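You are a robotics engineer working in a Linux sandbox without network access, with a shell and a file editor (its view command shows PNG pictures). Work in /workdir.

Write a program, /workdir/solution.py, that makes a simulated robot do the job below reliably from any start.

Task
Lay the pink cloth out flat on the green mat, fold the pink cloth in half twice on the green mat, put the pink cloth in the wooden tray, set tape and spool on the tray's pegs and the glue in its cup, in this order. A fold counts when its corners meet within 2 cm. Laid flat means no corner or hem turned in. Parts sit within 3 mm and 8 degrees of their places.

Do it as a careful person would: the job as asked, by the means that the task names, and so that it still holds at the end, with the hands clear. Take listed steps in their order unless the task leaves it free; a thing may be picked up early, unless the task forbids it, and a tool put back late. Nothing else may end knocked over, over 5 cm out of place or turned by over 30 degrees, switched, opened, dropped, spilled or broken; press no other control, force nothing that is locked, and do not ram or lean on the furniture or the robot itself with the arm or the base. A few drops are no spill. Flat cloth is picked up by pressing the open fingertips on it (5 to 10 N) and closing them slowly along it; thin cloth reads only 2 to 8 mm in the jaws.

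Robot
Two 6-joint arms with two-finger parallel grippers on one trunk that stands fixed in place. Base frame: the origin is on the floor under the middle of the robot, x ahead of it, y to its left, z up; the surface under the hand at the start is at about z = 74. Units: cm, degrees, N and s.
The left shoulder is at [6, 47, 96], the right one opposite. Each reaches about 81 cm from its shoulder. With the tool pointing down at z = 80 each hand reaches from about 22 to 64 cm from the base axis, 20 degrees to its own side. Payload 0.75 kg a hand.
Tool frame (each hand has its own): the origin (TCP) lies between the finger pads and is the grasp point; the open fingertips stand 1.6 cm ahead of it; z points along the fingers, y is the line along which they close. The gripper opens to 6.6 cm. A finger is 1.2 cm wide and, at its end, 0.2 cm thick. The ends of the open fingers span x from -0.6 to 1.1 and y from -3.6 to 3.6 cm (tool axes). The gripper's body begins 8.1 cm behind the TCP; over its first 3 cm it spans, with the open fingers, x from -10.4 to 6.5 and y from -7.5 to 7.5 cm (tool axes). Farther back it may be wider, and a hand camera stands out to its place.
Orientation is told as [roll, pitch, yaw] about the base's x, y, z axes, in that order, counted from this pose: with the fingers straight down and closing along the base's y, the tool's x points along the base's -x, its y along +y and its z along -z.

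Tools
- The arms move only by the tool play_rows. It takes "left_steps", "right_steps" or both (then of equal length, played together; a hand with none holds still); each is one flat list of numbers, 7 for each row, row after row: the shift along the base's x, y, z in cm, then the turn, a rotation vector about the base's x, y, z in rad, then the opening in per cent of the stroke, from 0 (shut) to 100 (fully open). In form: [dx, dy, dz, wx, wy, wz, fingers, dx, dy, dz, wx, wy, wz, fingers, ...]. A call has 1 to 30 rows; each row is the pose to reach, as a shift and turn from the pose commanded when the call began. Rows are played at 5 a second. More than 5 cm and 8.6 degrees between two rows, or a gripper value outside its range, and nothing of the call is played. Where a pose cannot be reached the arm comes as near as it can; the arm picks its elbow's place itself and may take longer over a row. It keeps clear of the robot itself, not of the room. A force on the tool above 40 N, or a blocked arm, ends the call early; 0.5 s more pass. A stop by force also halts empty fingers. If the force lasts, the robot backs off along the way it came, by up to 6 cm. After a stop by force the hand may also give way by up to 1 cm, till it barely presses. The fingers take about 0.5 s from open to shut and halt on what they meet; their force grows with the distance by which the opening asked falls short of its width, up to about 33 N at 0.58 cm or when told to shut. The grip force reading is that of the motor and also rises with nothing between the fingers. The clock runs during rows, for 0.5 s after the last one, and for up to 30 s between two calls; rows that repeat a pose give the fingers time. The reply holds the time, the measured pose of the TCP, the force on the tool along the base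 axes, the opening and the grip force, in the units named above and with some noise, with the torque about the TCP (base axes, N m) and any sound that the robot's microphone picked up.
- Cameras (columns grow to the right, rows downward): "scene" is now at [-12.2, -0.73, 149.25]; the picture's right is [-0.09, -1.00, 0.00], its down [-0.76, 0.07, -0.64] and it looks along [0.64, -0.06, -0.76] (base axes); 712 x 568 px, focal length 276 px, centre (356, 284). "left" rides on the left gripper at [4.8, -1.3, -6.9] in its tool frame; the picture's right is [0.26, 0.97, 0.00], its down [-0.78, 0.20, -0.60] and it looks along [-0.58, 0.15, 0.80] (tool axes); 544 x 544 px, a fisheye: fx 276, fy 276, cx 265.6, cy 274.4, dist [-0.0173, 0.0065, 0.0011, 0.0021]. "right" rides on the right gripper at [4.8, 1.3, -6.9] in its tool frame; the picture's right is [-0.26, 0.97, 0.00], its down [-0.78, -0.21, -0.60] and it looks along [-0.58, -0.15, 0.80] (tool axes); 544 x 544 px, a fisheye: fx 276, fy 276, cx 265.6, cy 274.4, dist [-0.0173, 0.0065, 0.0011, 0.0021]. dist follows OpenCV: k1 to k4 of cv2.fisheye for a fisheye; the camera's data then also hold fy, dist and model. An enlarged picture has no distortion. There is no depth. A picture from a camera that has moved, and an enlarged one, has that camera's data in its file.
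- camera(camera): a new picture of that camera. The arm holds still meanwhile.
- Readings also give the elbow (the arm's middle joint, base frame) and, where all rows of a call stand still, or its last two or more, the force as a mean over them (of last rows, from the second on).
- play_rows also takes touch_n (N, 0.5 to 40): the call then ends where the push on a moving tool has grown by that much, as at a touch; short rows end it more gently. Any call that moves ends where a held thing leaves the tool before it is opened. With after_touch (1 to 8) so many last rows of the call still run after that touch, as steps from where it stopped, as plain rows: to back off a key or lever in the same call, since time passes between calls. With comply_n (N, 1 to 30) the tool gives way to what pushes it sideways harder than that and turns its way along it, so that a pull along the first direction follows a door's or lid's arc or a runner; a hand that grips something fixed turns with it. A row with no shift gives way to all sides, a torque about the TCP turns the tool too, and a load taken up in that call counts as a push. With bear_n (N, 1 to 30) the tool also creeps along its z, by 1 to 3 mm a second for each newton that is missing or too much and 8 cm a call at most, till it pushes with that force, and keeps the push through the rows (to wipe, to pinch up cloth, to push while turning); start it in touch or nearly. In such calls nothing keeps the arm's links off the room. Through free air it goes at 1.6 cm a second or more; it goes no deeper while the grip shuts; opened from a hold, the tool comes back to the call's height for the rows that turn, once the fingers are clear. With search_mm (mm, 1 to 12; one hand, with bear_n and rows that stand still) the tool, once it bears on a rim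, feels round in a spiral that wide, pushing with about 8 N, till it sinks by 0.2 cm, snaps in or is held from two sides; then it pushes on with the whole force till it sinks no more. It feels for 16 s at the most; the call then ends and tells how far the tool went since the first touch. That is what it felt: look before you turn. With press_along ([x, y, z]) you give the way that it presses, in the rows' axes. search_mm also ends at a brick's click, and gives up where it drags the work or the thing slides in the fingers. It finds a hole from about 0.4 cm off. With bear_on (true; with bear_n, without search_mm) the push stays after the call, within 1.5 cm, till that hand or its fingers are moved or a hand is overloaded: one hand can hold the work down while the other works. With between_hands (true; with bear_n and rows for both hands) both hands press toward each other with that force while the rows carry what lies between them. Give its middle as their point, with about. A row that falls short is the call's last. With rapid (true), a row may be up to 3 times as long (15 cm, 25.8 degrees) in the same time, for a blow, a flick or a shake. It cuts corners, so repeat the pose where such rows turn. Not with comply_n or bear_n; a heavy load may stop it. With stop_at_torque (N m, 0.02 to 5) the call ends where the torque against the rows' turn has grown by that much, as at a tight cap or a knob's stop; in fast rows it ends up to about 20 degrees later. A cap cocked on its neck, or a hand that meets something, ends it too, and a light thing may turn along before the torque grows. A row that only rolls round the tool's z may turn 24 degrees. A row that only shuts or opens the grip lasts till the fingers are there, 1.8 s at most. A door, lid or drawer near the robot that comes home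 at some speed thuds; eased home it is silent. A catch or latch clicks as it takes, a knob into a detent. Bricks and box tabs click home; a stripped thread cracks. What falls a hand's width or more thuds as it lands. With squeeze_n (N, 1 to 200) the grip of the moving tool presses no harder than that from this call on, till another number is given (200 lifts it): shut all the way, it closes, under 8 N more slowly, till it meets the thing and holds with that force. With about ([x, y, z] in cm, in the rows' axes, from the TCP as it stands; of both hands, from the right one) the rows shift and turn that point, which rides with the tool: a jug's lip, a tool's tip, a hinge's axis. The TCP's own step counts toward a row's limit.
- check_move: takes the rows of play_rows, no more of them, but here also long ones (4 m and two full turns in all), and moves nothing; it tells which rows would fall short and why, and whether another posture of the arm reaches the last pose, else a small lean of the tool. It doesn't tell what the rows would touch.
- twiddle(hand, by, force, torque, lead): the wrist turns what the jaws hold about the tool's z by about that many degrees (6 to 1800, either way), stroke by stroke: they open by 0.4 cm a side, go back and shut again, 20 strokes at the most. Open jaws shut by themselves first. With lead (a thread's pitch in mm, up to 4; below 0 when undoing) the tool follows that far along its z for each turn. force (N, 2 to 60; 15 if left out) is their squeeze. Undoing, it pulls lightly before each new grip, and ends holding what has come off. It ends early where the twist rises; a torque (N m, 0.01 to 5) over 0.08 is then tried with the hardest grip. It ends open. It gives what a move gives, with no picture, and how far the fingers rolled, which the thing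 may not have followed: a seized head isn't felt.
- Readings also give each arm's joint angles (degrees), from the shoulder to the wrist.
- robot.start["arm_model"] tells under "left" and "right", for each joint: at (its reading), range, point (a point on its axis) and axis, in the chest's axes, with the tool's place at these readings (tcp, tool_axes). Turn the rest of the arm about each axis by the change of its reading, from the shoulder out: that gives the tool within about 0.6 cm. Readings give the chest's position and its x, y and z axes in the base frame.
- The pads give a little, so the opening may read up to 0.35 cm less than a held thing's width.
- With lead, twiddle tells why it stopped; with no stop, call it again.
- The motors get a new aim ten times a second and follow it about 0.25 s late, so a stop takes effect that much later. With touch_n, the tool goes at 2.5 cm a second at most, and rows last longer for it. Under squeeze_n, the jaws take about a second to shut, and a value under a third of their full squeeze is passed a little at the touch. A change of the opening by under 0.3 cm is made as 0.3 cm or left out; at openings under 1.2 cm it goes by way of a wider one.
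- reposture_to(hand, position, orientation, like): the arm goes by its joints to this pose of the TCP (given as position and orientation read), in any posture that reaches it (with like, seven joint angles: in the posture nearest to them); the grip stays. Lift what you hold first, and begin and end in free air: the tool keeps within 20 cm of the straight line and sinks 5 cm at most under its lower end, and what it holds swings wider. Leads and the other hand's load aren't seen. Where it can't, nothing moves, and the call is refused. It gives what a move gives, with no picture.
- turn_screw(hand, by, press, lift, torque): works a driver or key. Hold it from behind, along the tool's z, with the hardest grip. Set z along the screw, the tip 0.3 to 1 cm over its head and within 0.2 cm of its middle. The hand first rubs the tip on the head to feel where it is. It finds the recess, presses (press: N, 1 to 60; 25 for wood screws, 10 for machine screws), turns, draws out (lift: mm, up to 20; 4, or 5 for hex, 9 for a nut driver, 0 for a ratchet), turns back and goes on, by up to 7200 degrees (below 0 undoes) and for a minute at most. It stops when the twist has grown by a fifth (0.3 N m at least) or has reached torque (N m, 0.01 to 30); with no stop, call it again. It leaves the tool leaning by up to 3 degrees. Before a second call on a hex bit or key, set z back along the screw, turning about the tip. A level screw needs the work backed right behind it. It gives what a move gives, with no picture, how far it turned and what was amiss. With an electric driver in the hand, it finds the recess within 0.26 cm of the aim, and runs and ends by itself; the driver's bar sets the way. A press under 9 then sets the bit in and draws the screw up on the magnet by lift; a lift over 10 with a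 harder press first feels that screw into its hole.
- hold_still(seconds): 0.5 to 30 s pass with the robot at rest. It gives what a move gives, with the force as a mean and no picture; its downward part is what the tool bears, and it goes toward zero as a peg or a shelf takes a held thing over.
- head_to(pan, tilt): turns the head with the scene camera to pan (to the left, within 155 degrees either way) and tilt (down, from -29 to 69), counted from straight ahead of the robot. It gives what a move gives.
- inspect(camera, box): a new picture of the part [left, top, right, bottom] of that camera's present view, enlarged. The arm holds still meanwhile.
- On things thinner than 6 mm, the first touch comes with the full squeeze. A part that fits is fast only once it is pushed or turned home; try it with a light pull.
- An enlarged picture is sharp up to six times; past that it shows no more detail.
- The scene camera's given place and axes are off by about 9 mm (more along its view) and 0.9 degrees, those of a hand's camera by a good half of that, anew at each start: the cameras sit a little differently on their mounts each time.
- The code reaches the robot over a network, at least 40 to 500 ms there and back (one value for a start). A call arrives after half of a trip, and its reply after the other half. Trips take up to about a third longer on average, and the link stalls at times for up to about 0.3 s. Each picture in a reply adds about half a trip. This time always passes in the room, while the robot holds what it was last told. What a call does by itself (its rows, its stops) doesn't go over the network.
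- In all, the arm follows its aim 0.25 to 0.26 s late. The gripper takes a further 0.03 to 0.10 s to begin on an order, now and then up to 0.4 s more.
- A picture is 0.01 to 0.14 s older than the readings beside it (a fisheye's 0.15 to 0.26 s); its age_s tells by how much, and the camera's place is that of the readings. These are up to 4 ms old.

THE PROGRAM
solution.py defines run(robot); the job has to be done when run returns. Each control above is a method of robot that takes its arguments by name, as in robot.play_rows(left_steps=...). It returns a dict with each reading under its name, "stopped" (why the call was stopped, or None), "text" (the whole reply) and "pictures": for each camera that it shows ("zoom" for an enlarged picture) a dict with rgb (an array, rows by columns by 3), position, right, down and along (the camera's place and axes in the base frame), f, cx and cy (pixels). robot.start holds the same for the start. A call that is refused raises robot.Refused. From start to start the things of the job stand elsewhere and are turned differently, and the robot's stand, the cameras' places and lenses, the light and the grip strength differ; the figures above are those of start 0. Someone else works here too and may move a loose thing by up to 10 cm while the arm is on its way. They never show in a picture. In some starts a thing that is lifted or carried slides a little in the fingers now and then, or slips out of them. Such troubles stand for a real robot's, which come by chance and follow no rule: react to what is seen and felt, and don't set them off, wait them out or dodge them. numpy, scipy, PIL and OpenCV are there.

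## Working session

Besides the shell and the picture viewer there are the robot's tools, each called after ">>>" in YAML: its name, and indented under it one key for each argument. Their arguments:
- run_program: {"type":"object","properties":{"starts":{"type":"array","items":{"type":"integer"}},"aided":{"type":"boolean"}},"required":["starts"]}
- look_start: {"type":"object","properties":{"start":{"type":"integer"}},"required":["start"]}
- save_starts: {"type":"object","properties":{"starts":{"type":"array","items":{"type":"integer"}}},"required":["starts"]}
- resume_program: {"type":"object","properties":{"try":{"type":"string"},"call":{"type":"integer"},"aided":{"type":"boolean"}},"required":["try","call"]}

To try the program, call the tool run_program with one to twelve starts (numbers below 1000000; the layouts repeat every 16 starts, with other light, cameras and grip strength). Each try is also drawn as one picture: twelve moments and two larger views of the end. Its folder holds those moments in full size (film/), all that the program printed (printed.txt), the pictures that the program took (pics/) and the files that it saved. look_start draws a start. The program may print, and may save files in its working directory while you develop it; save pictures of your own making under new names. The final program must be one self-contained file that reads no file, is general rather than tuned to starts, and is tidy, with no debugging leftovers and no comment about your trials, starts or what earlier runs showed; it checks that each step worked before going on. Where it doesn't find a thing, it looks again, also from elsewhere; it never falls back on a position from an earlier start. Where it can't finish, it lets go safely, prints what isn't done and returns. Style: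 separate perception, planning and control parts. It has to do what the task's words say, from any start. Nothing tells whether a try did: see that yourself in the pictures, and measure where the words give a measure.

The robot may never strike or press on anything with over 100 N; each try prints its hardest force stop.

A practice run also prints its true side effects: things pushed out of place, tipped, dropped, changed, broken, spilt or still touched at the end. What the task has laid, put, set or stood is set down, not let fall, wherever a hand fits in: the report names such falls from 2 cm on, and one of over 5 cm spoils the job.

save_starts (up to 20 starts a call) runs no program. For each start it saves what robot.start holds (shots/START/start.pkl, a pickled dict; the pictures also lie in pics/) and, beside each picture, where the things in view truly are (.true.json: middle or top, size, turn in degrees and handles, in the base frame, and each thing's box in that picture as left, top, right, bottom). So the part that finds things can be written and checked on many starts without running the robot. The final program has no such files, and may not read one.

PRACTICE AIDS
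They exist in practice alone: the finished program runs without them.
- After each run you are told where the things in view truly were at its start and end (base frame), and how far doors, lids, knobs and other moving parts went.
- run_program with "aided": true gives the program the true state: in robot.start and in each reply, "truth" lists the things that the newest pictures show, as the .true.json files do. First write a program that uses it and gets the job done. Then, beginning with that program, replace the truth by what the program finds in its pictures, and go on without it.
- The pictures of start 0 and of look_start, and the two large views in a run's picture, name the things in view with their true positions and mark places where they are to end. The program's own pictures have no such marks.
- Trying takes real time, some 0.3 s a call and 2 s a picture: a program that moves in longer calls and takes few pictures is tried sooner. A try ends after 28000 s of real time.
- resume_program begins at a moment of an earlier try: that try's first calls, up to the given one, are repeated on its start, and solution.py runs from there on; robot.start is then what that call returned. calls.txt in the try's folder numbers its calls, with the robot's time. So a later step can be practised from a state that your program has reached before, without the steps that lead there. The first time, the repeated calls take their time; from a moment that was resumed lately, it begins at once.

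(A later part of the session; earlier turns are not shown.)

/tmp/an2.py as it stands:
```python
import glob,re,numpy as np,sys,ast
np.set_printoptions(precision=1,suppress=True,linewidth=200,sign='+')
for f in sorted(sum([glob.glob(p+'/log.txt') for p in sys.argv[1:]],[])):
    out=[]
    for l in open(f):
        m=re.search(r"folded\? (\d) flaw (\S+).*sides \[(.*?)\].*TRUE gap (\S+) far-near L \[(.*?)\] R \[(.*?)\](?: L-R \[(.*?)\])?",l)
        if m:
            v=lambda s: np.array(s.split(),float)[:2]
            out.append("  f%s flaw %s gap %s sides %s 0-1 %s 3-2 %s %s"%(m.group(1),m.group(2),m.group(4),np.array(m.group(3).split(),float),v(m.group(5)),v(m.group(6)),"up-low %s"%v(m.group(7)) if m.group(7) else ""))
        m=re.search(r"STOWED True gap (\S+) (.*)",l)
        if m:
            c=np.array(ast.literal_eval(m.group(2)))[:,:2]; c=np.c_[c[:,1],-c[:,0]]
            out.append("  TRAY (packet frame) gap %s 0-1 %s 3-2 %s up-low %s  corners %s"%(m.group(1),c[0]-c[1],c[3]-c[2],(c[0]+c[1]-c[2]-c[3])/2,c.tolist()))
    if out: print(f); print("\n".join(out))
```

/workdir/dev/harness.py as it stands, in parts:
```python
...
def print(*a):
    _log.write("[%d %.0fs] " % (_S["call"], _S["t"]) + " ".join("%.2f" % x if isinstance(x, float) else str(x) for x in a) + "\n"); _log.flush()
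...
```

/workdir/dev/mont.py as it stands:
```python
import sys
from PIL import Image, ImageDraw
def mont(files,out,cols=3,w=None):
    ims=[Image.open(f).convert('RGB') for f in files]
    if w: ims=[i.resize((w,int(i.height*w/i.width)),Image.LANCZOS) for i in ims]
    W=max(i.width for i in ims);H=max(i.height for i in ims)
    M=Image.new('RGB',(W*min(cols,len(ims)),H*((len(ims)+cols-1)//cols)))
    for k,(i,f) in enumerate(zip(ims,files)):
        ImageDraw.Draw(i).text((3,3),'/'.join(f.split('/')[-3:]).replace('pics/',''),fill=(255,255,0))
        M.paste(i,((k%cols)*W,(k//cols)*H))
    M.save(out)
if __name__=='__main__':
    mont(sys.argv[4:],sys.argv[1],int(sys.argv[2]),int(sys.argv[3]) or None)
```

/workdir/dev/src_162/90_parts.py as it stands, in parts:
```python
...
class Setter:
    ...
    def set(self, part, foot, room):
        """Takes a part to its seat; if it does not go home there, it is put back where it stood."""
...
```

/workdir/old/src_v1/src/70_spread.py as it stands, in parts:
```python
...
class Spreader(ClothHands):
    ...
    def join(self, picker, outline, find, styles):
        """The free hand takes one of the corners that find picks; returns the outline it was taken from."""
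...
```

View /tmp/m.png

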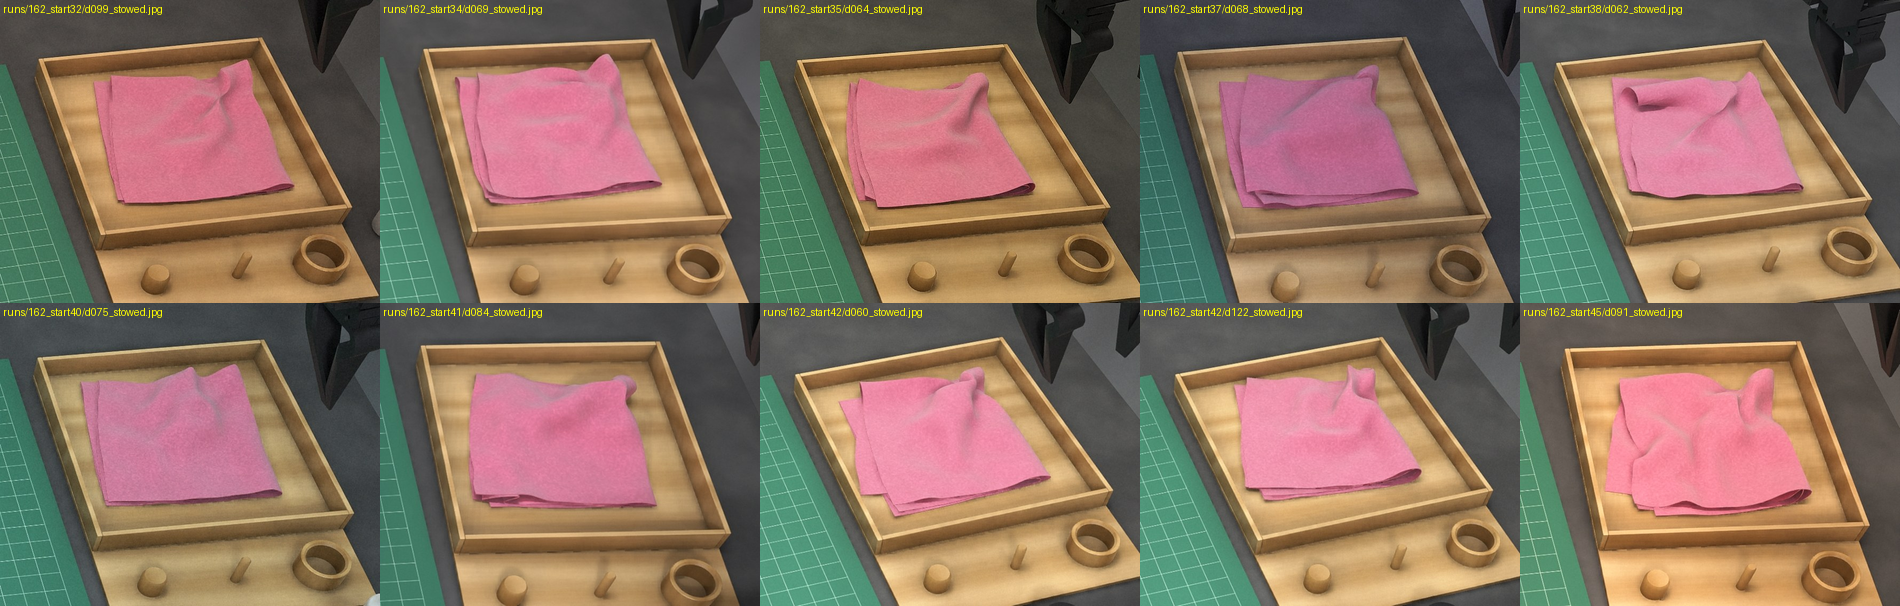

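```bash
cd /workdir; for d in runs/161_start* runs/162_start*; do grep -E "STAGE take_packet" -A8 $d/log.txt | grep -E "gathered|take \[|STOP" | sed -e 's/  */ /g' | cut -c1-150 | tr '\n' ' '; grep -E "STOWED True" $d/log.txt | cut -c1-34 | tr '\n' ' '; echo $d; done | grep take; sed -n 1,146p src/70_spread.py
```

```text
[269 556s] gathered ['r'] (2.4, 6.0, 0.0) [array([0.75, 0.37, 0.47])] [270 557s] take [('right', 'P', array([38.14, -8.97]), 46, 0, 0.0)] -> True [0.0, 0.22] [289 592s] STOWED True gap 1.9 [[0 runs/161_start16
[295 643s] gathered ['r'] (2.4, 6.0, 0.0) [array([0.68, 0.25, 0.29])] [296 644s] take [('right', 'P', array([ 41.11, -11.11]), 31, 0, 0.0)] -> True [0.0, 0.2] [315 680s] STOWED True gap 4.6 [[2 runs/161_start18
[277 549s] gathered ['r'] (2.4, 6.0, 0.0) [array([0.58, 0.43, 0.47])] [278 550s] take [('right', 'P', array([41.76, -9.96]), 37, 0, 0.0)] -> True [0.0, 0.23] [296 579s] STOWED True gap 2.4 [[1 runs/161_start21
[325 681s] gathered ['r'] (2.4, 6.0, 0.0) [array([1.09, 0.62, 0.34])] [326 682s] take [('right', 'P', array([37.57, -9.64]), 37, 0, 0.0)] -> True [0.0, 0.27] [345 715s] STOWED True gap 2.8 [[1 runs/161_start23
[411 864s] gathered ['r'] (2.4, 6.0, 0.0, 0.0) [array([0.63, 0.57, 0.12])] [412 865s] take [('right', 'P', array([40.99, -8.05]), 33, 0, 0.0)] -> True [0.0, 0.22] [425 887s] STOWED True gap 0.8 [[- runs/162_start32
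[311 632s] gathered ['r'] (2.4, 6.0, 0.0, 0.0) [array([0.4 , 0.83, 0.03])] [312 633s] take [('right', 'P', array([ 36.42, -10.42]), 24, 0, 0.0)] -> True [0.0, 0.22] [325 653s] STOWED True gap 1.2 [[0 runs/162_start34
[272 612s] gathered ['r'] (2.4, 6.0, 0.0, 0.0) [array([0.56, 0.61, 0.49])] [273 614s] take [('right', 'P', array([40.63, -8.44]), 40, 0, 0.0)] -> True [0.0, 0.3] [286 635s] STOWED True gap 2.0 [[- runs/162_start35
[270 597s] gathered ['r'] (2.4, 6.0, 0.0, 0.0) [array([0.91, 0.37, 0.32])] [271 599s] take [('right', 'P', array([40.9 , -7.86]), 38, 0, 0.0)] -> True [0.0, 0.37] [283 620s] STOWED True gap 2.5 [[1 runs/162_start37
[249 583s] gathered ['r'] (2.4, 6.0, 0.0, 0.0) [array([0.59, 0.43, 0.1 ])] [250 585s] take [('right', 'P', array([ 40.44, -10.17]), 42, 0, 0.0)] -> True [0.0, 0.2] [263 609s] STOWED True gap 1.4 [[- runs/162_start38
[331 818s] gathered ['r'] (2.4, 6.0, 0.0, 0.0) [array([0.32, 0.87, 0.37])] [332 820s] take [('right', 'P', array([ 38.05, -10.51]), 30, 0, 0.0)] -> True [0.0, 0.19] [345 843s] STOWED True gap 0.8 [[0 runs/162_start40
[407 847s] gathered ['r'] (2.4, 6.0, 0.0, 0.0) [array([0.3 , 0.63, 0.29])] [408 848s] take [('right', 'P', array([ 39.9 , -10.55]), 45, 0, 0.0)] -> True [0.0, 0.22] [420 867s] STOWED True gap 1.9 [[0 runs/162_start41
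[230 425s] gathered ['r'] (2.4, 6.0, 0.0, 0.0) [array([0.56, 0.41, 0.41])] [231 427s] take [('right', 'P', array([39.99, -9.33]), 35, 0, 0.0)] -> True [0.0, 0.25] [480 916s] gathered ['r'] (2.4, 6.0, 0.0, 0.0) [array([0.51, 0.56, 0.41])] [481 918s] take [('right', 'P', array([40.62, -8. ]), 40, 0, 0.0)] -> True [0.0, 0.34] [244 446s] STOWED True gap 4.5 [[- [494 938s] STOWED True gap 2.5 [[0 runs/162_start42
[384 749s] gathered ['r'] (2.4, 6.0, 0.0, 0.0) [array([0.76, 0.51, 0.18])] [385 750s] take [('right', 'P', array([34.94, -9.05]), 46, 0, 0.0)] -> True [0.0, 0.32] [398 771s] STOWED True gap 5.6 [[- runs/162_start45


# ======================================================================== the job: cloth

class ClothHands:
    """Finds the cloth, takes hold of it and lets go of it."""

    def __init__(self, rig):
        self.rig = rig

    def holding(self):
        return [side for side in SIDES if self.rig.holds(side)]

    def look(self):
        """The cloth's outline; where it is missing or cut off, the free hands leave and the view widens."""
        rig, centre = self.rig, np.array([47.0, 12.0])
        outline = find_cloth(rig.table_view(centre, (27.0, 48.0)), centre, 60.0)
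        if outline is None or np.abs(outline.points - centre)[:, 1].max() > 47.0:
            rig.park(*[side for side in SIDES if side not in self.holding()])
            outline = find_cloth(rig.table_view(centre * [1, 0], (40.0, 75.0)), centre * [1, 0], 75.0)
        if outline is None:
            raise Trouble("the cloth is not in view")
        return outline

    def hover(self, outline, places, opening):
        """Takes hands to just over these places, and makes sure that a loose cloth still lies as it did."""
        rig, loose = self.rig, not self.holding()
        rig.follow({side: rig.way_up(side, MAT_Z + 9.0) + [place.moved(9.0 * UP), place.moved(3.0 * UP)]
                    for side, place in places.items()}, opening=opening)
        if loose:
            now = find_cloth(rig.table_view(outline.middle, 32.0), outline.middle, 36.0)
            if now is not None and not outline.holds(now, 1.3):
                raise Trouble("the cloth has been moved")

    def take(self, outline, grips):
        """Takes the cloth with these grips, which are of one kind; tells whether all their hands hold it."""
        self.hover(outline, {grip.side: grip.stand for grip in grips}, PINCH_WIDTH)
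        self.gather(grips)
        if grips[0].blade is None:
            return self.lift([grip.side for grip in grips], 3.0)
        strokes, flat = self.face_arches(grips)
        if flat:
            again = [grip.firmer() for grip in flat]
            self.rig.follow({grip.side: [self.rig.place(grip.side).moved(3.0 * UP), grip.stand.moved(4.0 * UP)]
                             for grip in again}, opening=PINCH_WIDTH)
            self.gather(again)
            strokes.update(self.face_arches(again)[0])
        self.slide_in(strokes)
        return all(self.shut_at_corner(grip, strokes[grip.side]) for grip in grips)

    def gather(self, grips):
        rig, sides, gathering = self.rig, [grip.side for grip in grips], grips[0].gathering
        rig.follow({grip.side: [grip.stand.moved(0.5 * UP)] for grip in grips}, speed=1.2, settle=1)
        rig.gather(sides, gathering.width, gathering.force)
        if 0.0 < gathering.width < 1.8:
            rig.fingers(sides, ARCH_WIDTH - 0.2)

    def see_bite(self, grip):
        rig, side = self.rig, grip.side
        return find_bite(rig.hand_view(side), rig.lower_tip(side), rig.pose(side)[1], grip.nook)

    def stroke_for(self, grip):
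        """The stroke under the arch that a hand has just raised; it runs higher where it has to mount the mat."""
        rig, nook = self.rig, grip.nook
        edge = nook.point((rig.tips(grip.side)[:2] - nook.xy) @ nook.along, 0.3)
        levels = [rig.level_at(edge + depth * nook.inward) for depth in (-2.0, BITE)]
        return Stroke(grip.blade, edge, nook.inward, max(levels) + 0.2 * (levels[0] < levels[1]))

    def face_arches(self, grips):
        """Hands that have just raised arches lean over before them and look.

        Returns their strokes, and the grips whose arch has not stayed up.
        """
        rig, strokes, flat = self.rig, {grip.side: self.stroke_for(grip) for grip in grips}, []
        rig.follow({side: [rig.place(side).moved(4.0 * UP),
                           stroke.place(-3.0, 5.0, 0.0)._replace(roll=stroke.blade.roll / 5)]
                    for side, stroke in strokes.items()}, speed=1.5, opening=ARCH_WIDTH)
        self.glide(strokes, ((-3.5, 2.5), (-2.0, 0.7)), speed=2.0, settle=2)
        for grip in grips:
            stroke = strokes[grip.side]
            mouth = find_mouth(rig.hand_view(grip.side), at(stroke.edge, stroke.floor), stroke.inward)
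            strokes[grip.side] = stroke._replace(edge=mouth.xy)
            if mouth.shadow < grip.gathering.shadow:
                flat.append(grip)
        return strokes, flat

    def glide(self, strokes, steps, **options):
        """Takes the lower fingers through steps of depth and height; the height is counted from that of skimming."""
        paths = {side: [stroke.place(depth, stroke.skim() + height, BLADE_WIDTH) for depth, height in steps]
                 for side, stroke in strokes.items()}
        return self.rig.follow(paths, opening=BLADE_WIDTH, **options)

    def slide_in(self, strokes):
        """The lower fingers cross the edge along the floor; one that catches goes on a little higher."""
        rig = self.rig
        stopped = self.glide(strokes, ((-1.8, 0.5), (-1.2, 0.0), (0.6, 0.0)), speed=0.5, touch_n=22.0, may_stop=True)
        if stopped:
            caught = [side for side in strokes if side in stopped] or list(strokes)
        else:
            caught = [side for side, stroke in strokes.items()
                      if (stroke.point(0.6) - rig.lower_tip(side)[:2]) @ stroke.inward > 1.2]
        if caught:
            rig.follow({side: [rig.place(side).moved(0.8 * UP)] for side in caught}, speed=0.5)
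            strokes = {side: stroke._replace(floor=stroke.floor + 0.3 * (side in caught))
                       for side, stroke in strokes.items()}
            self.glide(strokes, ((0.6, 0.0),), speed=0.5, may_stop=True)
        self.glide(strokes, ((BITE - 0.3, 0.25),), speed=0.8, settle=1)

    def shut_at_corner(self, grip, stroke):
        """Slides a finger along under the edge till the tail is short enough, and shuts the hand there.

        That pushes the arch ahead of it, which may lengthen the tail; so a grip that has to be exact looks twice.
        """
        rig, side, nook, floor = self.rig, grip.side, grip.nook, stroke.floor - MAT_Z
        xy = stroke.point(BITE - 0.3) + 0.3 * nook.inward
        sweep = (xy - nook.xy) @ nook.along - grip.tail
        if grip.exact:
            sweep = np.clip(self.see_bite(grip).tail - TAIL, sweep - 1.2, sweep + 1.0)
        xy = xy - sweep * nook.along
        rig.go(side, grip.blade.place(xy, floor + 0.6, BLADE_WIDTH), speed=0.8, settle=1)
        if grip.exact:
            bite = self.see_bite(grip)
            shift = np.clip(1.2 - bite.cover, 0.0, 0.8) * nook.inward - np.clip(bite.tail - TAIL - 0.2, 0.0, 2.5) * nook.along
            if norm(shift) > 0.5:
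                xy = xy + shift
                rig.go(side, grip.blade.place(xy, floor + 0.6, BLADE_WIDTH), speed=0.8, settle=1)
        rig.go(side, *[grip.blade.place(xy, floor + 0.8, width) for width in (2.0, 1.0)], opening=2.0, speed=0.8)
        rig.shut(side)
        return rig.holds(side)

    def slide_round(self, outline, places):
        """Shut fingertips press lightly on the cloth and slide it; places tells where they are from 0 to 1 of the way."""
        rig, pressing = self.rig, dict(bear_n=2.0, press_along=DOWNWARD)
        self.hover(outline, places(0.0), 0.0)
        rig.follow({side: [place.moved(1.1 * UP)] for side, place in places(0.0).items()}, speed=1.2, settle=1)
        rig.fingers(SIDES, *[0.0] * 9, **pressing)
        steps = [places(u) for u in np.linspace(0.0, 1.0, 7)[1:]]
        rig.follow({side: [step[side].at_height(rig.tips(side)[2]) for step in steps] for side in SIDES}, speed=1.3, **pressing)
        rig.park(*SIDES)

    def lift(self, sides, height):
        """Lifts hands that have just shut on the cloth; tells whether they all hold it."""
        rig = self.rig
        rig.follow({side: [rig.place(side).moved(height * UP)] for side in sides}, speed=1.5, may_stop=True)
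        return all(rig.holds(side) for side in sides)
```

```bash
cd /workdir; cat > /tmp/an5.py <<'EOF'
import re,sys,glob,ast,numpy as np
np.set_printoptions(precision=1,suppress=True,sign='+')
for f in sorted(glob.glob('runs/16[12]_start*/log.txt')):
    on=False; out=[]
    for l in open(f):
        if 'STAGE take_open_corner' in l:
            if not on:
                c=last; far=np.argsort(-c[:,0])[:2]; near=np.argsort(c[:,0])[:2]
                far=far[np.argsort(c[far,2]+1e-3*0)]; 
                # lower layer = the pair that was far at fold 1
                far=sorted(far,key=lambda i: i not in low); near=sorted(near,key=lambda i: i not in low)
                out.append("far%s near%s"%((c[far[1]]-c[far[0]])[:2],(c[near[1]]-c[near[0]])[:2])); ref=c
            on=True; out.append("|O")
        if 'STAGE fold_once' in l: low=set(np.argsort(-last[:,0])[:2])
        m=re.search(r'look d\d+_scene.jpg cover [\d.]+ (\[\[.*\]\])',l)
        if m:
            last=np.array(ast.literal_eval(m.group(1)))
            if on: c=last; out.append("%s"%((c[far[1]]-c[far[0]])[:2]))
        if not on: continue
        if 'gathered' in l: out.append("g"+re.search(r"\((.*?)\)",l).group(1).replace(" ","")[:11])
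        if 'STAGE take_creased' in l: out.append("|C")
        if 'layer is not' in l: out.append("MISS")
        if 'HELD shut' in l:
            v=re.findall(r'\[([^\]]*)\]',l.split('far')[1]); a,b=[np.array(x.split(),float) for x in v[:2]]; out.append("held%s"%((b-a)[:2])); on=False
            print(f[5:16]," ".join(out).replace("+0.","+.").replace("-0.","-.")); out=[]
        if 'starting over' in l: on=False; out=[]
EOF
python3 /tmp/an5.py; grep -n "PINCH_WIDTH =\|ARCH_WIDTH =\|BLADE_WIDTH =\|^TAIL\|^BITE\|ARCH_BERTH =" src/*.py; grep -n "class Gathering" -A40 src/50_plan.py; grep -n "def regathered" -A14 src/50_plan.py
```

```text
161_start16 far[+. +.] near[+.9 +.8] |O g3.5,8.0,2.8 [-.3 +.1] MISS [-.3 +.2] |O g3.5,8.0,2.8 [-.7 +.3] MISS [-.7 +.3] |O g3.5,8.0,2.8 [-1.1 +.4] |C g1.7,8.0,0.8 held[-1.  +.5]
161_start18 far[-.1 +. ] near[+.3 +.1] |O g3.5,8.0,2.8 [-.1 +. ] |C g1.7,8.0,0.8 held[-.2 +. ]
161_start21 far[+.1 +.7] near[+.4 +1.2] |O g3.5,8.0,2.8 [-.1 +.8] |C g1.7,8.0,0.8 held[-.2 +.8]
161_start23 far[+.2 -1.8] near[-.3 +1.8] |O g3.5,8.0,2.8 [-.4 -.5] MISS [-.4 -.5] |O g3.5,8.0,2.8 [-.9 -.3] |C g1.7,8.0,0.8 [-.9 -.2] g1.7,8.0,0.8 held[-.9 +. ]
161_start28 far[+.9 +.1] near[+.2 +.2] |O g3.5,8.0,2.8 [+.6 +.2] MISS [+.6 +.3] |O g3.5,8.0,2.8 [+.4 +.3] |C g1.7,8.0,0.8 held[+.2 +.2]
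161_start28 far[+.4 -.1] near[+.7 +.3] |O g3.5,8.0,2.8 [-.6 +.6] MISS [-.6 +.6] |O g3.5,8.0,2.8 [-1.2 +.8] MISS [-1.2 +.8] |O g3.5,8.0,2.8 [-1.3 +.8] |C g1.7,8.0,0.8 held[-1.3 +.9]
162_start32 far[+.2 -.4] near[+.3 +. ] |O g3.5,6.0,2.0 g3.5,8.0,0.8 [+.2 -.3] |C g1.7,8.0,0.8 held[+.1 -.4]
162_start34 far[+.6 -1. ] near[+.5 -1. ] |O g3.5,8.0,2.8 g3.5,8.0,1.5 [+.7 -1. ] MISS [+.7 -1. ] |O g3.5,8.0,2.8 [+.4 -.7] |C g1.7,8.0,0.8 held[+.2 -.8]
162_start35 far[+.2 +.1] near[+.  -.5] |O g3.5,6.0,2.0 g3.5,8.0,0.8 [-1.1 +.8] |C g1.7,8.0,0.8 held[-1.1 +.8]
162_start37 far[-.3 -.3] near[+.  -.5] |O g3.5,8.0,2.8 g3.5,8.0,1.5 [-1.9 +1. ] |C g1.7,8.0,0.8 held[-1.9 +1. ]
162_start38 far[+.  +1.2] near[+.8 -.6] |O g3.5,6.0,2.0 [+.  +1.2] |C g1.7,8.0,0.8 [-.1 +1.1] g1.7,8.0,0.8 held[-.3 +.8]
162_start40 far[-.1 -.7] near[+.2 -.7] |O g3.5,6.0,2.0 [-.6 -.3] |C g1.7,8.0,0.8 held[-.7 -.2]
162_start41 far[+.2 +.6] near[+. -2.] |O g3.5,8.0,2.8 g3.5,8.0,1.5 [-1.6 +1.3] MISS [-1.6 +1.3] |O g3.5,8.0,2.8 [-2.6 +1.7] MISS [-2.6 +1.7] [-2.  +1.9] |O g3.5,6.0,2.0 [-2.2 +1.9] |C g1.7,8.0,0.8 held[-1.9 +1.9]
162_start42 far[-.2 -.4] near[-.4 -.8] |O g3.5,6.0,2.0 [-.4 -.3] |C g1.7,8.0,0.8 [-.4 -.3] g1.7,8.0,0.8 held[-.5 -.2]
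162_start42 far[+.  -.7] near[+.5 +.4] |O g3.5,8.0,2.8 g3.5,8.0,1.5 [+.1 -.7] |C g1.7,8.0,0.8 held[+.  -.7]
162_start44 far[-.2 +.5] near[-.8 -.8] |O g3.5,6.0,2.0 [-.9 +.7] |C g1.7,8.0,0.8 [-.9 +.7] g1.7,8.0,0.8 [-1.4 +.7] g1.7,8.0,0.8 held[-1.6 +.9]
162_start45 far[+. -1.] near[+.4 -1.1] |O g3.5,8.0,2.8 g3.5,8.0,1.5 [+. -1.] |O g3.5,8.0,2.8 g3.5,8.0,1.5 [-.7 -.4] MISS [-.7 -.4] |O g3.5,8.0,2.8 g3.5,8.0,1.5 [-2.2 +.5] |C g1.7,8.0,0.8 held[-2.  +.8]
src/50_plan.py:5:PINCH_WIDTH = 6.2
src/50_plan.py:6:ARCH_WIDTH = 2.4                 # the opening of fingers that leave an arch which they have raised
src/50_plan.py:7:BLADE_WIDTH = 4.2                # their opening while one of them slips under it
src/50_plan.py:8:ARCH_BERTH = 5.5                 # from a corner to the arch
src/50_plan.py:10:BITE = 2.4                       # from the edge to the fingertips that hold it
src/50_plan.py:11:TAIL = 2.0                       # from the corner, along the edge, to fingertips that hold it by its faces
17:class Gathering(NamedTuple):
18-    """The fingertips press on the cloth this far inside its edge and with this force, and close to this width."""
19-    inset: float
20-    force: float
21-    width: float
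22-    shadow: float = 0.0          # an arch that has stayed up casts a shadow at least this deep
23-
24-    def firmer(self):
25-        return self._replace(force=8.0, width=max(self.width - 1.2, 0.8))
26-
27-
28-PINCH = Gathering(BITE, 6.0, 0.0)
29-ONE_EDGE = Gathering(2.2, 6.0, 2.1, 0.1)
30-TWO_EDGES = Gathering(3.5, 8.0, 2.8, 0.35)
31-CREASE = Gathering(1.7, 8.0, 0.8)
32-
33-
34-class Nook(NamedTuple):
35-    """A corner of the cloth and one of its two edges: the way along that edge, and the way inward from it."""
36-    xy: np.ndarray
37-    along: np.ndarray
38-    inward: np.ndarray
39-
40-    def point(self, along, depth):
41-        return self.xy + along * self.along + depth * self.inward
42-
43-
44-def nook_at(outline, corner, way, distance):
45-    """The edge that leaves a corner counter-clockwise (1) or clockwise (-1), as it runs at about this distance."""
46-    edge = np.roll(outline.points, -np.linalg.norm(outline.points - corner.xy, axis=1).argmin(), 0)[::way]
47-    lengths = np.linalg.norm(edge - corner.xy, axis=1)
48-    near, far = (edge[np.argmax(lengths > distance + k * PINCH_WIDTH / 2)] for k in (-1, 1))
49-    along = unit(far - near)
50-    return Nook(near + along * ((corner.xy - near) @ along), along, toward(bearing(along) + way * 90.0))
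51-
52-
53-def near_nook(sheet, side):
54-    """The near corner of a rectangle on this hand's side, with its side edge."""
55-    near, far, edge = (1, 0, 0) if side == "left" else (2, 3, 2)
56-    return Nook(sheet.corners[near], unit(sheet.corners[far] - sheet.corners[near]), sheet.inwards[edge])
57-
180:def regathered(arm, outline, grip, berth, gathering):
181-    """The same grip by the faces, with its arch raised at this berth and in this way."""
182-    xy = grip.nook.point(berth, gathering.inset)
183-    xy = xy + np.clip(gathering.inset - outline.depth(xy), -1.0, 1.5) * grip.nook.inward
184-    return grip._replace(stand=plan_touch(arm, xy, bearing(grip.nook.inward)) or grip.stand, gathering=gathering)
185-
186-
187-def corner_grips(room, outline, corner, tail, cost):
188-    """The best grip by the faces and the best pinch on each edge of a loose corner; a pinch may catch other layers."""
189-    def bite(way, berth):
190-        grip = plan_bite(room, outline, nook_at(outline, corner, way, berth), berth, tail, either_way=True)
191-        return grip and grip.costing(0.2 * (berth - ARCH_BERTH))
192-
193-    def pinch(way, berth):
194-        grip = plan_pinch(room, outline, nook_at(outline, corner, way, berth), berth)
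```

```bash
cd /workdir; f=""; for x in 32/d092 34/d062 38/d055 40/d068 41/d077 35/d057 37/d061 42/d053 42/d115 45/d084; do f="$f $(ls runs/162_start${x}_*)"; done; echo $f; python3 dev/mont.py /tmp/m.png 5 380 $f
```

```text
runs/162_start32/d092_scene.jpg runs/162_start34/d062_scene.jpg runs/162_start38/d055_scene.jpg runs/162_start40/d068_scene.jpg runs/162_start41/d077_scene.jpg runs/162_start35/d057_scene.jpg runs/162_start37/d061_scene.jpg runs/162_start42/d053_scene.jpg runs/162_start42/d115_scene.jpg runs/162_start45/d084_scene.jpg
```

View /tmp/m.png

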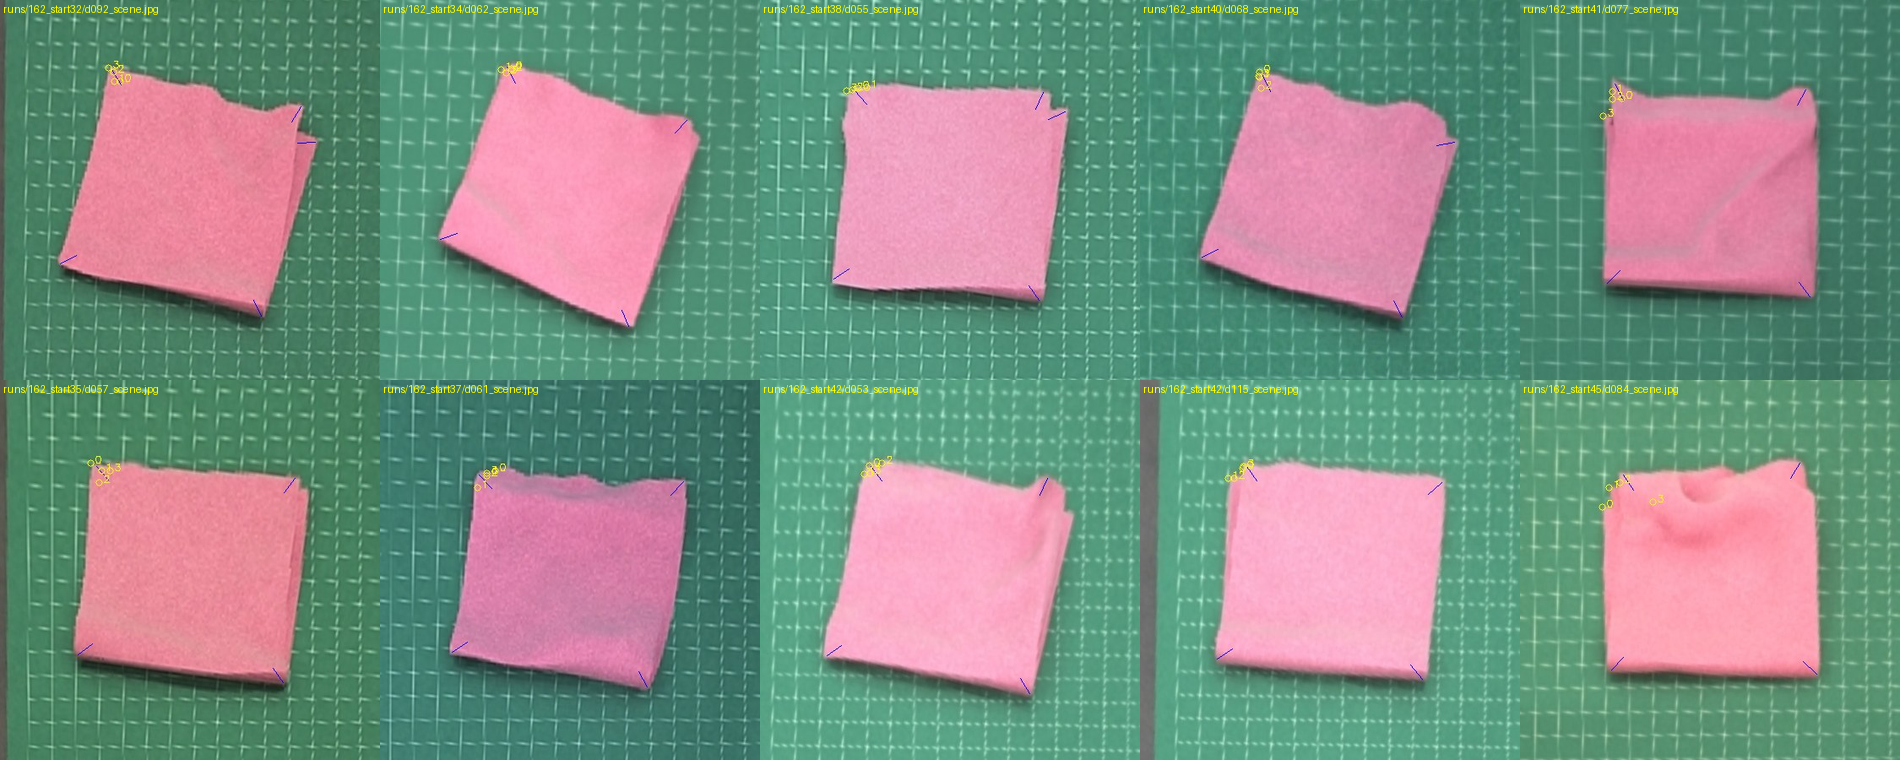

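```bash
cd /workdir; ls runs/162_start33 | grep -v "^d0\|^d1"; ls runs/162_start33/pics | head -4; grep -n "TIGHT\|SHORT\|UNTANGLE" runs/162_start*/log.txt | sed -e 's/  */ /g' | cut -c1-170 | head -20; grep -B6 -A4 "arm was blocked" runs/162_start40/log.txt | sed -e 's/  */ /g' | cut -c1-220; python3 /tmp/an2.py 'runs/161_start*' | grep -B1 TRAY | cut -c1-150
```

```text
calls.txt
film
film.png
log.txt
pics
printed.txt
solution.py
state.pkl
000_left.json
000_left.png
000_right.json
000_right.png
runs/162_start32/log.txt:43:[100 224s] TIGHT -0.5 [array([31.32, -3.42, 78.35]), array([32.7 , -4.14, 76.55])]
runs/162_start32/log.txt:73:[167 367s] TIGHT -1.2 [array([ 63.09, -26.39, 75.1 ]), array([ 63.34, -26.7 , 74.5 ])]
runs/162_start32/log.txt:91:[206 441s] TIGHT -1.2 [array([ 62.9 , -25.53, 75.1 ]), array([ 63.15, -25.84, 74.5 ])]
runs/162_start32/log.txt:108:[245 521s] TIGHT -1.2 [array([ 63.04, -26.5 , 75.1 ]), array([ 63.29, -26.81, 74.5 ])]
runs/162_start32/log.txt:128:[291 627s] TIGHT -1.2 [array([ 62.87, -25.42, 75.1 ]), array([ 63.13, -25.73, 74.5 ])]
runs/162_start32/log.txt:152:[331 692s] TIGHT -0.6 [array([ 52.57, -26.13, 75.5 ]), array([ 52.57, -26.13, 74.9 ])]
runs/162_start32/log.txt:202:[416 877s] TIGHT -0.6 [array([ 58.05, -54.63, 77.8 ]), array([ 60.74, -54.82, 76. ])]
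runs/162_start33/log.txt:12:[42 87s] TIGHT -0.6 [array([30.91, -4.82, 78.35]), array([32.38, -5.63, 76.55])]
runs/162_start33/log.txt:79:[185 409s] TIGHT -0.9 [array([ 62.88, -18.91, 75.1 ]), array([ 63.14, -19.22, 74.5 ])]
runs/162_start33/log.txt:97:[224 481s] TIGHT -0.9 [array([ 63.02, -19.52, 75.1 ]), array([ 63.28, -19.82, 74.5 ])]
runs/162_start33/log.txt:115:[262 549s] TIGHT -0.7 [array([ 62.86, -19.65, 75.1 ]), array([ 63.11, -19.96, 74.5 ])]
runs/162_start33/log.txt:133:[299 619s] TIGHT -0.7 [array([ 62.78, -19.45, 75.1 ]), array([ 63.04, -19.76, 74.5 ])]
runs/162_start33/log.txt:157:[338 677s] TIGHT 0.2 [array([ 52.26, -23.64, 76.47])]
runs/162_start33/log.txt:158:[339 680s] TIGHT 0.3 [array([ 52.08, -27.61, 78.15]), array([ 52.09, -29.61, 82.15])]
runs/162_start33/log.txt:159:[341 683s] TIGHT -0.6 [array([ 52.65, -23.58, 75.5 ]), array([ 52.65, -23.58, 74.9 ])]
runs/162_start34/log.txt:60:[165 373s] TIGHT -1.1 [array([ 62.85, -27.16, 75.1 ]), array([ 63.1 , -27.47, 74.5 ])]
runs/162_start34/log.txt:84:[206 436s] TIGHT -0.6 [array([ 52.3 , -27.77, 75.5 ]), array([ 52.3 , -27.77, 74.9 ])]
runs/162_start34/log.txt:146:[316 644s] TIGHT -0.6 [array([ 57.81, -56.11, 77.8 ]), array([ 60.5 , -56.39, 76. ])]
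runs/162_start34/log.txt:158:[331 660s] TIGHT -1.3 [array([ 57.12, -48.64, 75.3 ])]
runs/162_start35/log.txt:55:[149 360s] SHORT left [63.32 8.62 74.5 ] [61.96 6.92 76.36] [20.4, 70.3, 0.0, 47.7, 79.7, 48.8, 124.4]
[75 196s] mouth d008_mouth.jpg aside -0.9 depth 0.2 shadow 0.41
[77 203s] slid [('r', 1, array([-0.04, 0.01, 0.57]))]
[80 208s] take [('right', 'B+30/-43', array([44.22, -4.53]), 47, 0, 5.3)] -> True [0.16, 0.16]
[83 217s] STOP stopped in row 7 (right hand): the force on the tool changed by as much as was asked; the commanded pose now lies on the row's line, as far along as the tool got
[83 217s] stretched 29.7 -> 31.8 [0.16, 0.06]
[84 220s] spreading: the cloth has slipped out
[85 223s] STOP stopped in row 11 (left hand): the arm was blocked; the commanded pose is now the measured one
[88 230s] look d009_scene.jpg cover 0.29 [[31.5, -22.6, 74.3], [22.1, -19.6, 66.3], [30.2, 9.3, 74.7], [28.3, -0.5, 74.5]] 0.29
[88 230s] STAGE find_diagonal [6.24, 6.14]
[92 245s] gathered ['l'] (2.2, 6.0, 2.1, 0.1) [array([ 0.22, -0.12, 0.08])]
[95 253s] mouth d010_mouth.jpg aside 1.0 depth 0.0 shadow 0.59
  f2 flaw 1.36 gap 1.9 sides [+18.5 +17.6 +15.8 +16.4] 0-1 [+0.2 +1. ] 3-2 [+0.  +0.6] up-low [+1.  -0.8]
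  TRAY (packet frame) gap 1.9 0-1 [+1.  -0.2] 3-2 [+0.6 +0. ] up-low [-0.8 -1. ]  corners [[0.1, -0.6], [-0.9, -0.4], [0.1, 0.5], [0.7, 0.5]]
--
  f2 flaw 3.94 gap 4.6 sides [+21.  +18.1 +17.1 +17. ] 0-1 [+1.2 +2.6] 3-2 [-0.3 +0.2] up-low [+3.7 -0.1]
  TRAY (packet frame) gap 4.6 0-1 [+2.6 -1.2] 3-2 [+0.1 +0.3] up-low [-0.1 -3.8]  corners [[1.2, -2.5], [-1.4, -1.3], [-0.0, 1.7], [0.1, 2.0]]
--
  f2 flaw 1.17 gap 2.4 sides [+17.7 +18.1 +16.9 +15. ] 0-1 [+0.9 +0.4] 3-2 [+0.2 +0.1] up-low [+1.3 +1.4]
  TRAY (packet frame) gap 2.4 0-1 [+0.4 -0.9] 3-2 [+0.1 -0.2] up-low [+1.3 -1.2]  corners [[0.9, -1.1], [0.5, -0.2], [-0.7, 0.7], [-0.6, 0.5]]
--
  f2 flaw 0.58 gap 2.8 sides [+17.6 +17.7 +16.6 +16.9] 0-1 [+1.6 -1.1] 3-2 [+0.3 +0.7] up-low [+1.6 -0.6]
  TRAY (packet frame) gap 2.8 0-1 [-1.1 -1.6] 3-2 [+0.7 -0.3] up-low [-0.6 -1.6]  corners [[-0.9, -1.6], [0.2, -0.0], [-0.1, 1.0], [0.6, 0.7]]
```

```bash
cd /workdir; sed -n 191,430p src/70_spread.py
```

```text
                               place.moved([ahead, aside, 0.0]).at_height(MAT_Z + 3.0)._replace(tilt=0.0)]
            rig.follow(paths, may_stop=True)
        self.release(*SIDES)


class Pair:
    """Two upright hands on the cloth, which move like the ends of one bar so that the cloth is never twisted.

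    The bar's heading is the way that it faces with the left hand on its left. The drape is the way
    in which the cloth leaves the hands: 0 is ahead, 90 downward and 180 backward.
    """
    drape = 90.0

    def __init__(self, rig):
        self.rig = rig
        left, right = (rig.tips(side)[:2] for side in SIDES)
        self.middle, self.heading, self.span = (left + right) / 2, bearing(left - right) - 90.0, norm(left - right)
        self.offsets = {side: rig.aim[side].heading - self.heading for side in SIDES}

    def hand_place(self, side, p, heading, drape):
        return self.rig.arms[side].allowed(Place(p, heading + self.offsets[side]))

    def places(self, middle, height, drape=90.0, heading=None):
        heading = self.heading if heading is None else heading
        return {side: self.hand_place(side, at(middle + SIGN[side] * toward(heading + 90.0) * self.span / 2, MAT_Z + height),
                                      heading, drape) for side in SIDES}

    def follow(self, *steps, **options):
        self.rig.follow({side: [step[side] for step in steps] for side in SIDES}, **options)
        if not all(self.rig.holds(side) for side in SIDES):
            raise Trouble("the cloth has slipped out")

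    def hang(self, middle, height, most):
        """Lifts the cloth clear of the table, turns the bar square to the mat, and draws the cloth taut."""
        turning = wrap(self.rig.mat.yaw - self.heading)
        steps = [self.places(self.middle + u * (middle - self.middle), np.interp(u, (0, 1), (12.0, height)),
                             np.interp(u, (-0.3, 0.7), (self.drape, 90.0)), self.heading + u * turning)
                 for u in (0.1, 0.35, 0.7, 1.0)]
        self.heading += turning
        self.follow({side: self.rig.place(side).moved(4.0 * UP) for side in SIDES}, *steps, speed=3.0, settle=1)
        self.stretch(middle, height, most)

    def stretch(self, middle, height, most):
        """Draws the hands apart until the cloth between them is taut, or this long.

        A first short move takes up the joints' friction, which would pass for the cloth's pull.
        """
        rig = self.rig
        for span, options in ((self.span + 1.2, {}), (most, {"touch_n": 5.0})):
            if self.span < most - 0.3:
                self.span = min(span, most)
                paths = {side: [place] for side, place in self.places(middle, height).items()}
                if rig.follow(paths, speed=0.45, may_stop=True, **options):
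                    self.span = norm(rig.tips("left") - rig.tips("right")) - 0.7
                    return


class LeaningPair(Pair):
    """Two hands that hold the corners of one end by their faces; they lean outward and turn over with the cloth."""

    def __init__(self, rig, body):
        """Body is the way along the side hems from the corners that are held."""
        super().__init__(rig)
        self.drape = 0.0 if toward(self.heading) @ body > 0 else 180.0

    def hand_place(self, side, p, heading, drape):
        return sideways_place(side, p, heading, max(drape - self.drape, -60.0))

    def advance(self, goal, *steps, **options):
        """Goes forward and down; each step tells how far short of the goal the held end is, its height and its drape."""
        self.follow(*[self.places(goal - short * toward(self.heading), height, drape) for short, height, drape in steps],
                    settle=1, **options)

    def set_down(self, goal, *steps):
        self.advance(goal, *steps, (0.5, 3.0, 160.0), speed=1.7)
        self.advance(goal, (0.0, 1.8, 160.0), speed=1.0)


class Spreader(ClothHands):
    """Opens the cloth out by hanging it up and laying it down as a trail, from better grips each time."""
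    # The way down on which the free hem is only just dragged, so that it cannot tuck itself under.
    DESCENT = ((34.5, 32.5, 90.0), (31.0, 31.0, 90.0), (27.0, 29.0, 90.0), (21.0, 25.0, 93.0), (15.0, 20.0, 98.0),
               (9.5, 13.5, 110.0), (5.5, 8.8, 130.0), (2.5, 5.5, 148.0))
    BRUSHING = ((-2.0, 6.0), (-2.0, 1.1), (1.8, 0.9), (2.2, 0.3))
    DRIFT = np.array([0.6, 1.0])  # how far beyond its aim the cloth comes to lie
    ONE_LAYER = 0.215            # the most that a single layer reads between the fingers

    def __init__(self, rig, folded):
        super().__init__(rig)
        self.goal = room_on_mat(rig.mat, (47.0, -2.0), CLOTH / 2)
        self.preferred = unit([1.0, 1.0]) * folded       # where a folded cloth has its open corners
        self.lays = 0            # lays from two hands since the cloth was last a heap, or nearly flat
        self.near_misses = 0     # lays that left the cloth nearly flat
        self.misses = 0          # failed tries in a row at taking an end
        self.slid = False        # whether it has been slid since it was laid
        self.clean = []          # the hands that hold a corner and nothing else, the latest last

    def run(self):
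        """Works on the cloth until it lies flat on the mat."""
        for _ in range(60):
            try:
                sheet = Sheet(self.look(), self.rig.mat)
                if self.is_flat(sheet) and self.is_placed(sheet):
                    return
                if self.rig.haste() > 1.0:
                    break
                self.work_on(sheet)
            except Trouble as trouble:
                print("spreading:", trouble)
                self.put_down()
        raise Trouble("the cloth does not lie flat")

    def is_flat(self, sheet):
        """Handling leaves creases, so that small flaws count for less after several lays."""
        return sheet.flaw_as_open() < min(1.15 + 0.1 * self.near_misses, 2.0)

    def is_placed(self, sheet):
        rig = self.rig
        return (sheet.extent < MAT_HALF and norm(sheet.middle - self.goal) < 5.0
                and all(plan_bite(rig.room(side), sheet.outline, near_nook(sheet, side)) for side in SIDES))

    def work_on(self, sheet):
        nearly_flat = sheet.flaw_as_open() < 3.0
        self.slid = nearly_flat and not self.slid and not self.is_placed(sheet) and norm(sheet.middle - self.goal) < 12.0
        if self.slid:
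            self.slide_to_goal(sheet)
            return
        is_open = sheet.cover > (0.45 if self.lays else 0.6) and (self.lays < 5 or nearly_flat)
        grips = is_open and end_grips({side: self.rig.room(side) for side in SIDES}, sheet.outline, self.misses)
        if grips:
            self.lays, self.misses = 1 if nearly_flat else self.lays + 1, self.misses + 1
            self.lay_from_end(sheet.outline, grips)
            self.near_misses, self.misses = self.near_misses + nearly_flat, 0
        else:
            self.lays, self.misses, self.clean = 0, 0, []
            self.find_diagonal(sheet.outline)
            self.find_end()
            self.lays = 1

    def slide_to_goal(self, sheet):
        """Draws an open cloth that lies askew into its place, with the fingertips on its leading half."""
        way, shift = bearing(sheet.middles[3] - sheet.middles[1]), self.goal - sheet.middle
        lead = np.clip(4.0 * shift @ toward(way), -8.0, 3.0)

        def places(u):
            now = Frame(sheet.middle + u * shift, way + u * wrap(self.rig.mat.yaw - way))
            return {side: Place(at(now.to_base([lead, SIGN[side] * 13.5]), MAT_Z), now.yaw - SIGN[side] * 15.0)
                    for side in SIDES}

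        self.slide_round(sheet.outline, places)

    def take_one_of(self, sides, outline, find):
        """One of these hands takes the cheapest grip that find offers and that is new; returns that hand."""
        tried = []
        for _ in range(4):
            grip = cheapest(grip.costing(12.0 * sum(map(grip.resembles, tried)))
                            for side in sides for grip in find(self.rig.room(side), outline))
            if grip is None:
                break
            tried.append(grip)
            self.clean = [side for side in self.clean if side != grip.side and self.rig.holds(side)]
            if self.take(outline, [grip]):
                thin = self.rig.width(grip.side) < self.rig.empty[grip.side] + self.ONE_LAYER
                self.clean += [grip.side] * bool(grip.blade and grip.tail < ASKEW_TAIL and thin)
                return grip.side
            self.release(grip.side)
            outline = self.look()
        raise Trouble("the hand found no hold")

    def trail(self, side):
        """Hangs the cloth from one hand and lays it down behind that hand; returns its outline."""
        rig, sign = self.rig, SIGN[side]
        top, low = np.array([27.0, -sign * 13.0, 123.0]), np.array([67.0, sign * 13.0, MAT_Z + 2.0])
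        top, low = (Place(p, -sign * 35.0) for p in (top, low))
        upright = rig.arms[side].upright(rig.place(side)).moved(8.0 * UP)
        rig.go(side, upright, upright.at_height(max(upright.p[2], 100.0)), top, settle=3)
        rig.go(side, low.moved(at(4.0 * unit((top.p - low.p)[:2]), 1.5)), low, speed=3.0)
        outline = self.look()
        if not rig.holds(side) or outline.depth(low.p) < -12.0:
            raise Trouble("the cloth has slipped out")
        return outline

    def find_diagonal(self, outline):
        """Passes the trail's tip from hand to hand until they hold it far apart, one of them by a corner alone."""
        side = self.take_one_of(SIDES, outline, lambda room, o: heap_grips(room, o, self.preferred))
        self.preferred = np.zeros(2)
        for trails, least in enumerate((30.0, 30.0, 27.0, 25.0, 25.0)):
            outline, held = self.trail(side), self.rig.tips(side)[:2]
            length = norm(far_tip(outline, held).xy - held)
            if length < least:
                self.release(side)
                outline = self.look()
            tail = ASKEW_TAIL if self.clean and length > CLOTH + 4.0 else LOOSE_TAIL
            side = self.take_one_of([hand for hand in SIDES if hand not in self.holding()], outline,
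                                    lambda room, o: tip_grips(room, o, held, tail))
            if len(self.holding()) == 2:
                if self.clean or trails >= 2:
                    self.clean = self.clean or [side]
                    return
                self.release(OTHER[side])
        raise Trouble("the cloth stays bunched")

    def lay_roughly(self, most):
        """Hangs the cloth from both hands, at most this far apart, and lays it down behind them."""
        pair = Pair(self.rig)
        pair.hang(np.array([32.0, 0.0]), CLOTH + 1.0, most)
        pair.follow(pair.places(np.array([25.0, 0.0]), CLOTH), settle=4)
        pair.follow(*[pair.places(np.array([x, 0.0]), z) for x, z in ((33.0, 30.0), (44.0, 22.0), (57.0, 8.0), (64.0, 2.0))],
                    speed=2.5)
        if pair.span < 19.0:
            raise Trouble("the hands hold the cloth too close together")

    def find_end(self):
        """Lays the cloth from both hands; one keeps its corner and the other takes a trailing one, until a whole end trails."""
        rig, keeper = self.rig, self.clean[-1]
        for lays in range(4):
            picker = OTHER[keeper]
            self.lay_roughly(CLOTH + 3.0)
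            outline, held, other = self.look(), rig.tips(keeper)[:2], rig.tips(picker)[:2]
            if lays == 3 or (outline.area > 0.5 * CLOTH ** 2 and any(abs(facing) > 140.0 for facing, _ in open_ends(outline))):
                break
            self.release(picker, park=False)
            self.take_one_of([picker], outline, lambda room, o: trailing_grips(room, o, held, other))
            keeper = self.clean[-1] if self.clean else picker
        self.release(*SIDES)

    def lay_from_end(self, outline, grips):
        """Hangs the cloth from both corners of one end, and lays it down so that it is drawn smooth at the last."""
        if not self.take(outline, grips):
            raise Trouble("a corner is not in the hand")
        if grips[0].blade is None:
            self.lay_roughly(CLOTH - 2.5)
            self.release(*SIDES)
            return
        pair, ahead = LeaningPair(self.rig, grips[0].nook.along), toward(self.rig.mat.yaw)
        end = self.goal + (CLOTH / 2 - TAIL) * ahead - self.DRIFT
        pair.hang(end - 31.0 * ahead, CLOTH + 1.5, CLOTH - 2.5)
        pair.follow(pair.places(end - 37.5 * ahead, CLOTH + 1.0), speed=2.0, settle=4)
        pair.set_down(end, *self.DESCENT)
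        self.lay_off(pair, self.BRUSHING)
```

```bash
cd /workdir; sed -n '83,88p' runs/162_start40/calls.txt | cut -c1-420; grep -h -A1 "slipped out" runs/1[56]*_start*/log.txt | grep -c blocked; grep -h "slipped out" runs/1[56]*_start*/log.txt | wc -l; grep -h -B3 "blocked" runs/16*_start*/log.txt | sed -e 's/  */ /g' | cut -c1-130 | head -30; ls runs/162_start40/film | head -20
```

```text
83 217.4 s play_rows
84 219.7 s play_rows
85 222.8 s play_rows
86 225.9 s play_rows
87 229.7 s play_rows
88 230.2 s inspect
1
1
[83 217s] STOP stopped in row 7 (right hand): the force on the tool changed by as much as was asked; the commanded pose now lies o
[83 217s] stretched 29.7 -> 31.8 [0.16, 0.06]
[84 220s] spreading: the cloth has slipped out
[85 223s] STOP stopped in row 11 (left hand): the arm was blocked; the commanded pose is now the measured one
00_0s.png
01_35s.png
02_65s.png
03_106s.png
04_154s.png
05_217s.png
06_276s.png
07_390s.png
08_539s.png
09_707s.png
10_784s.png
11_878s.png
```

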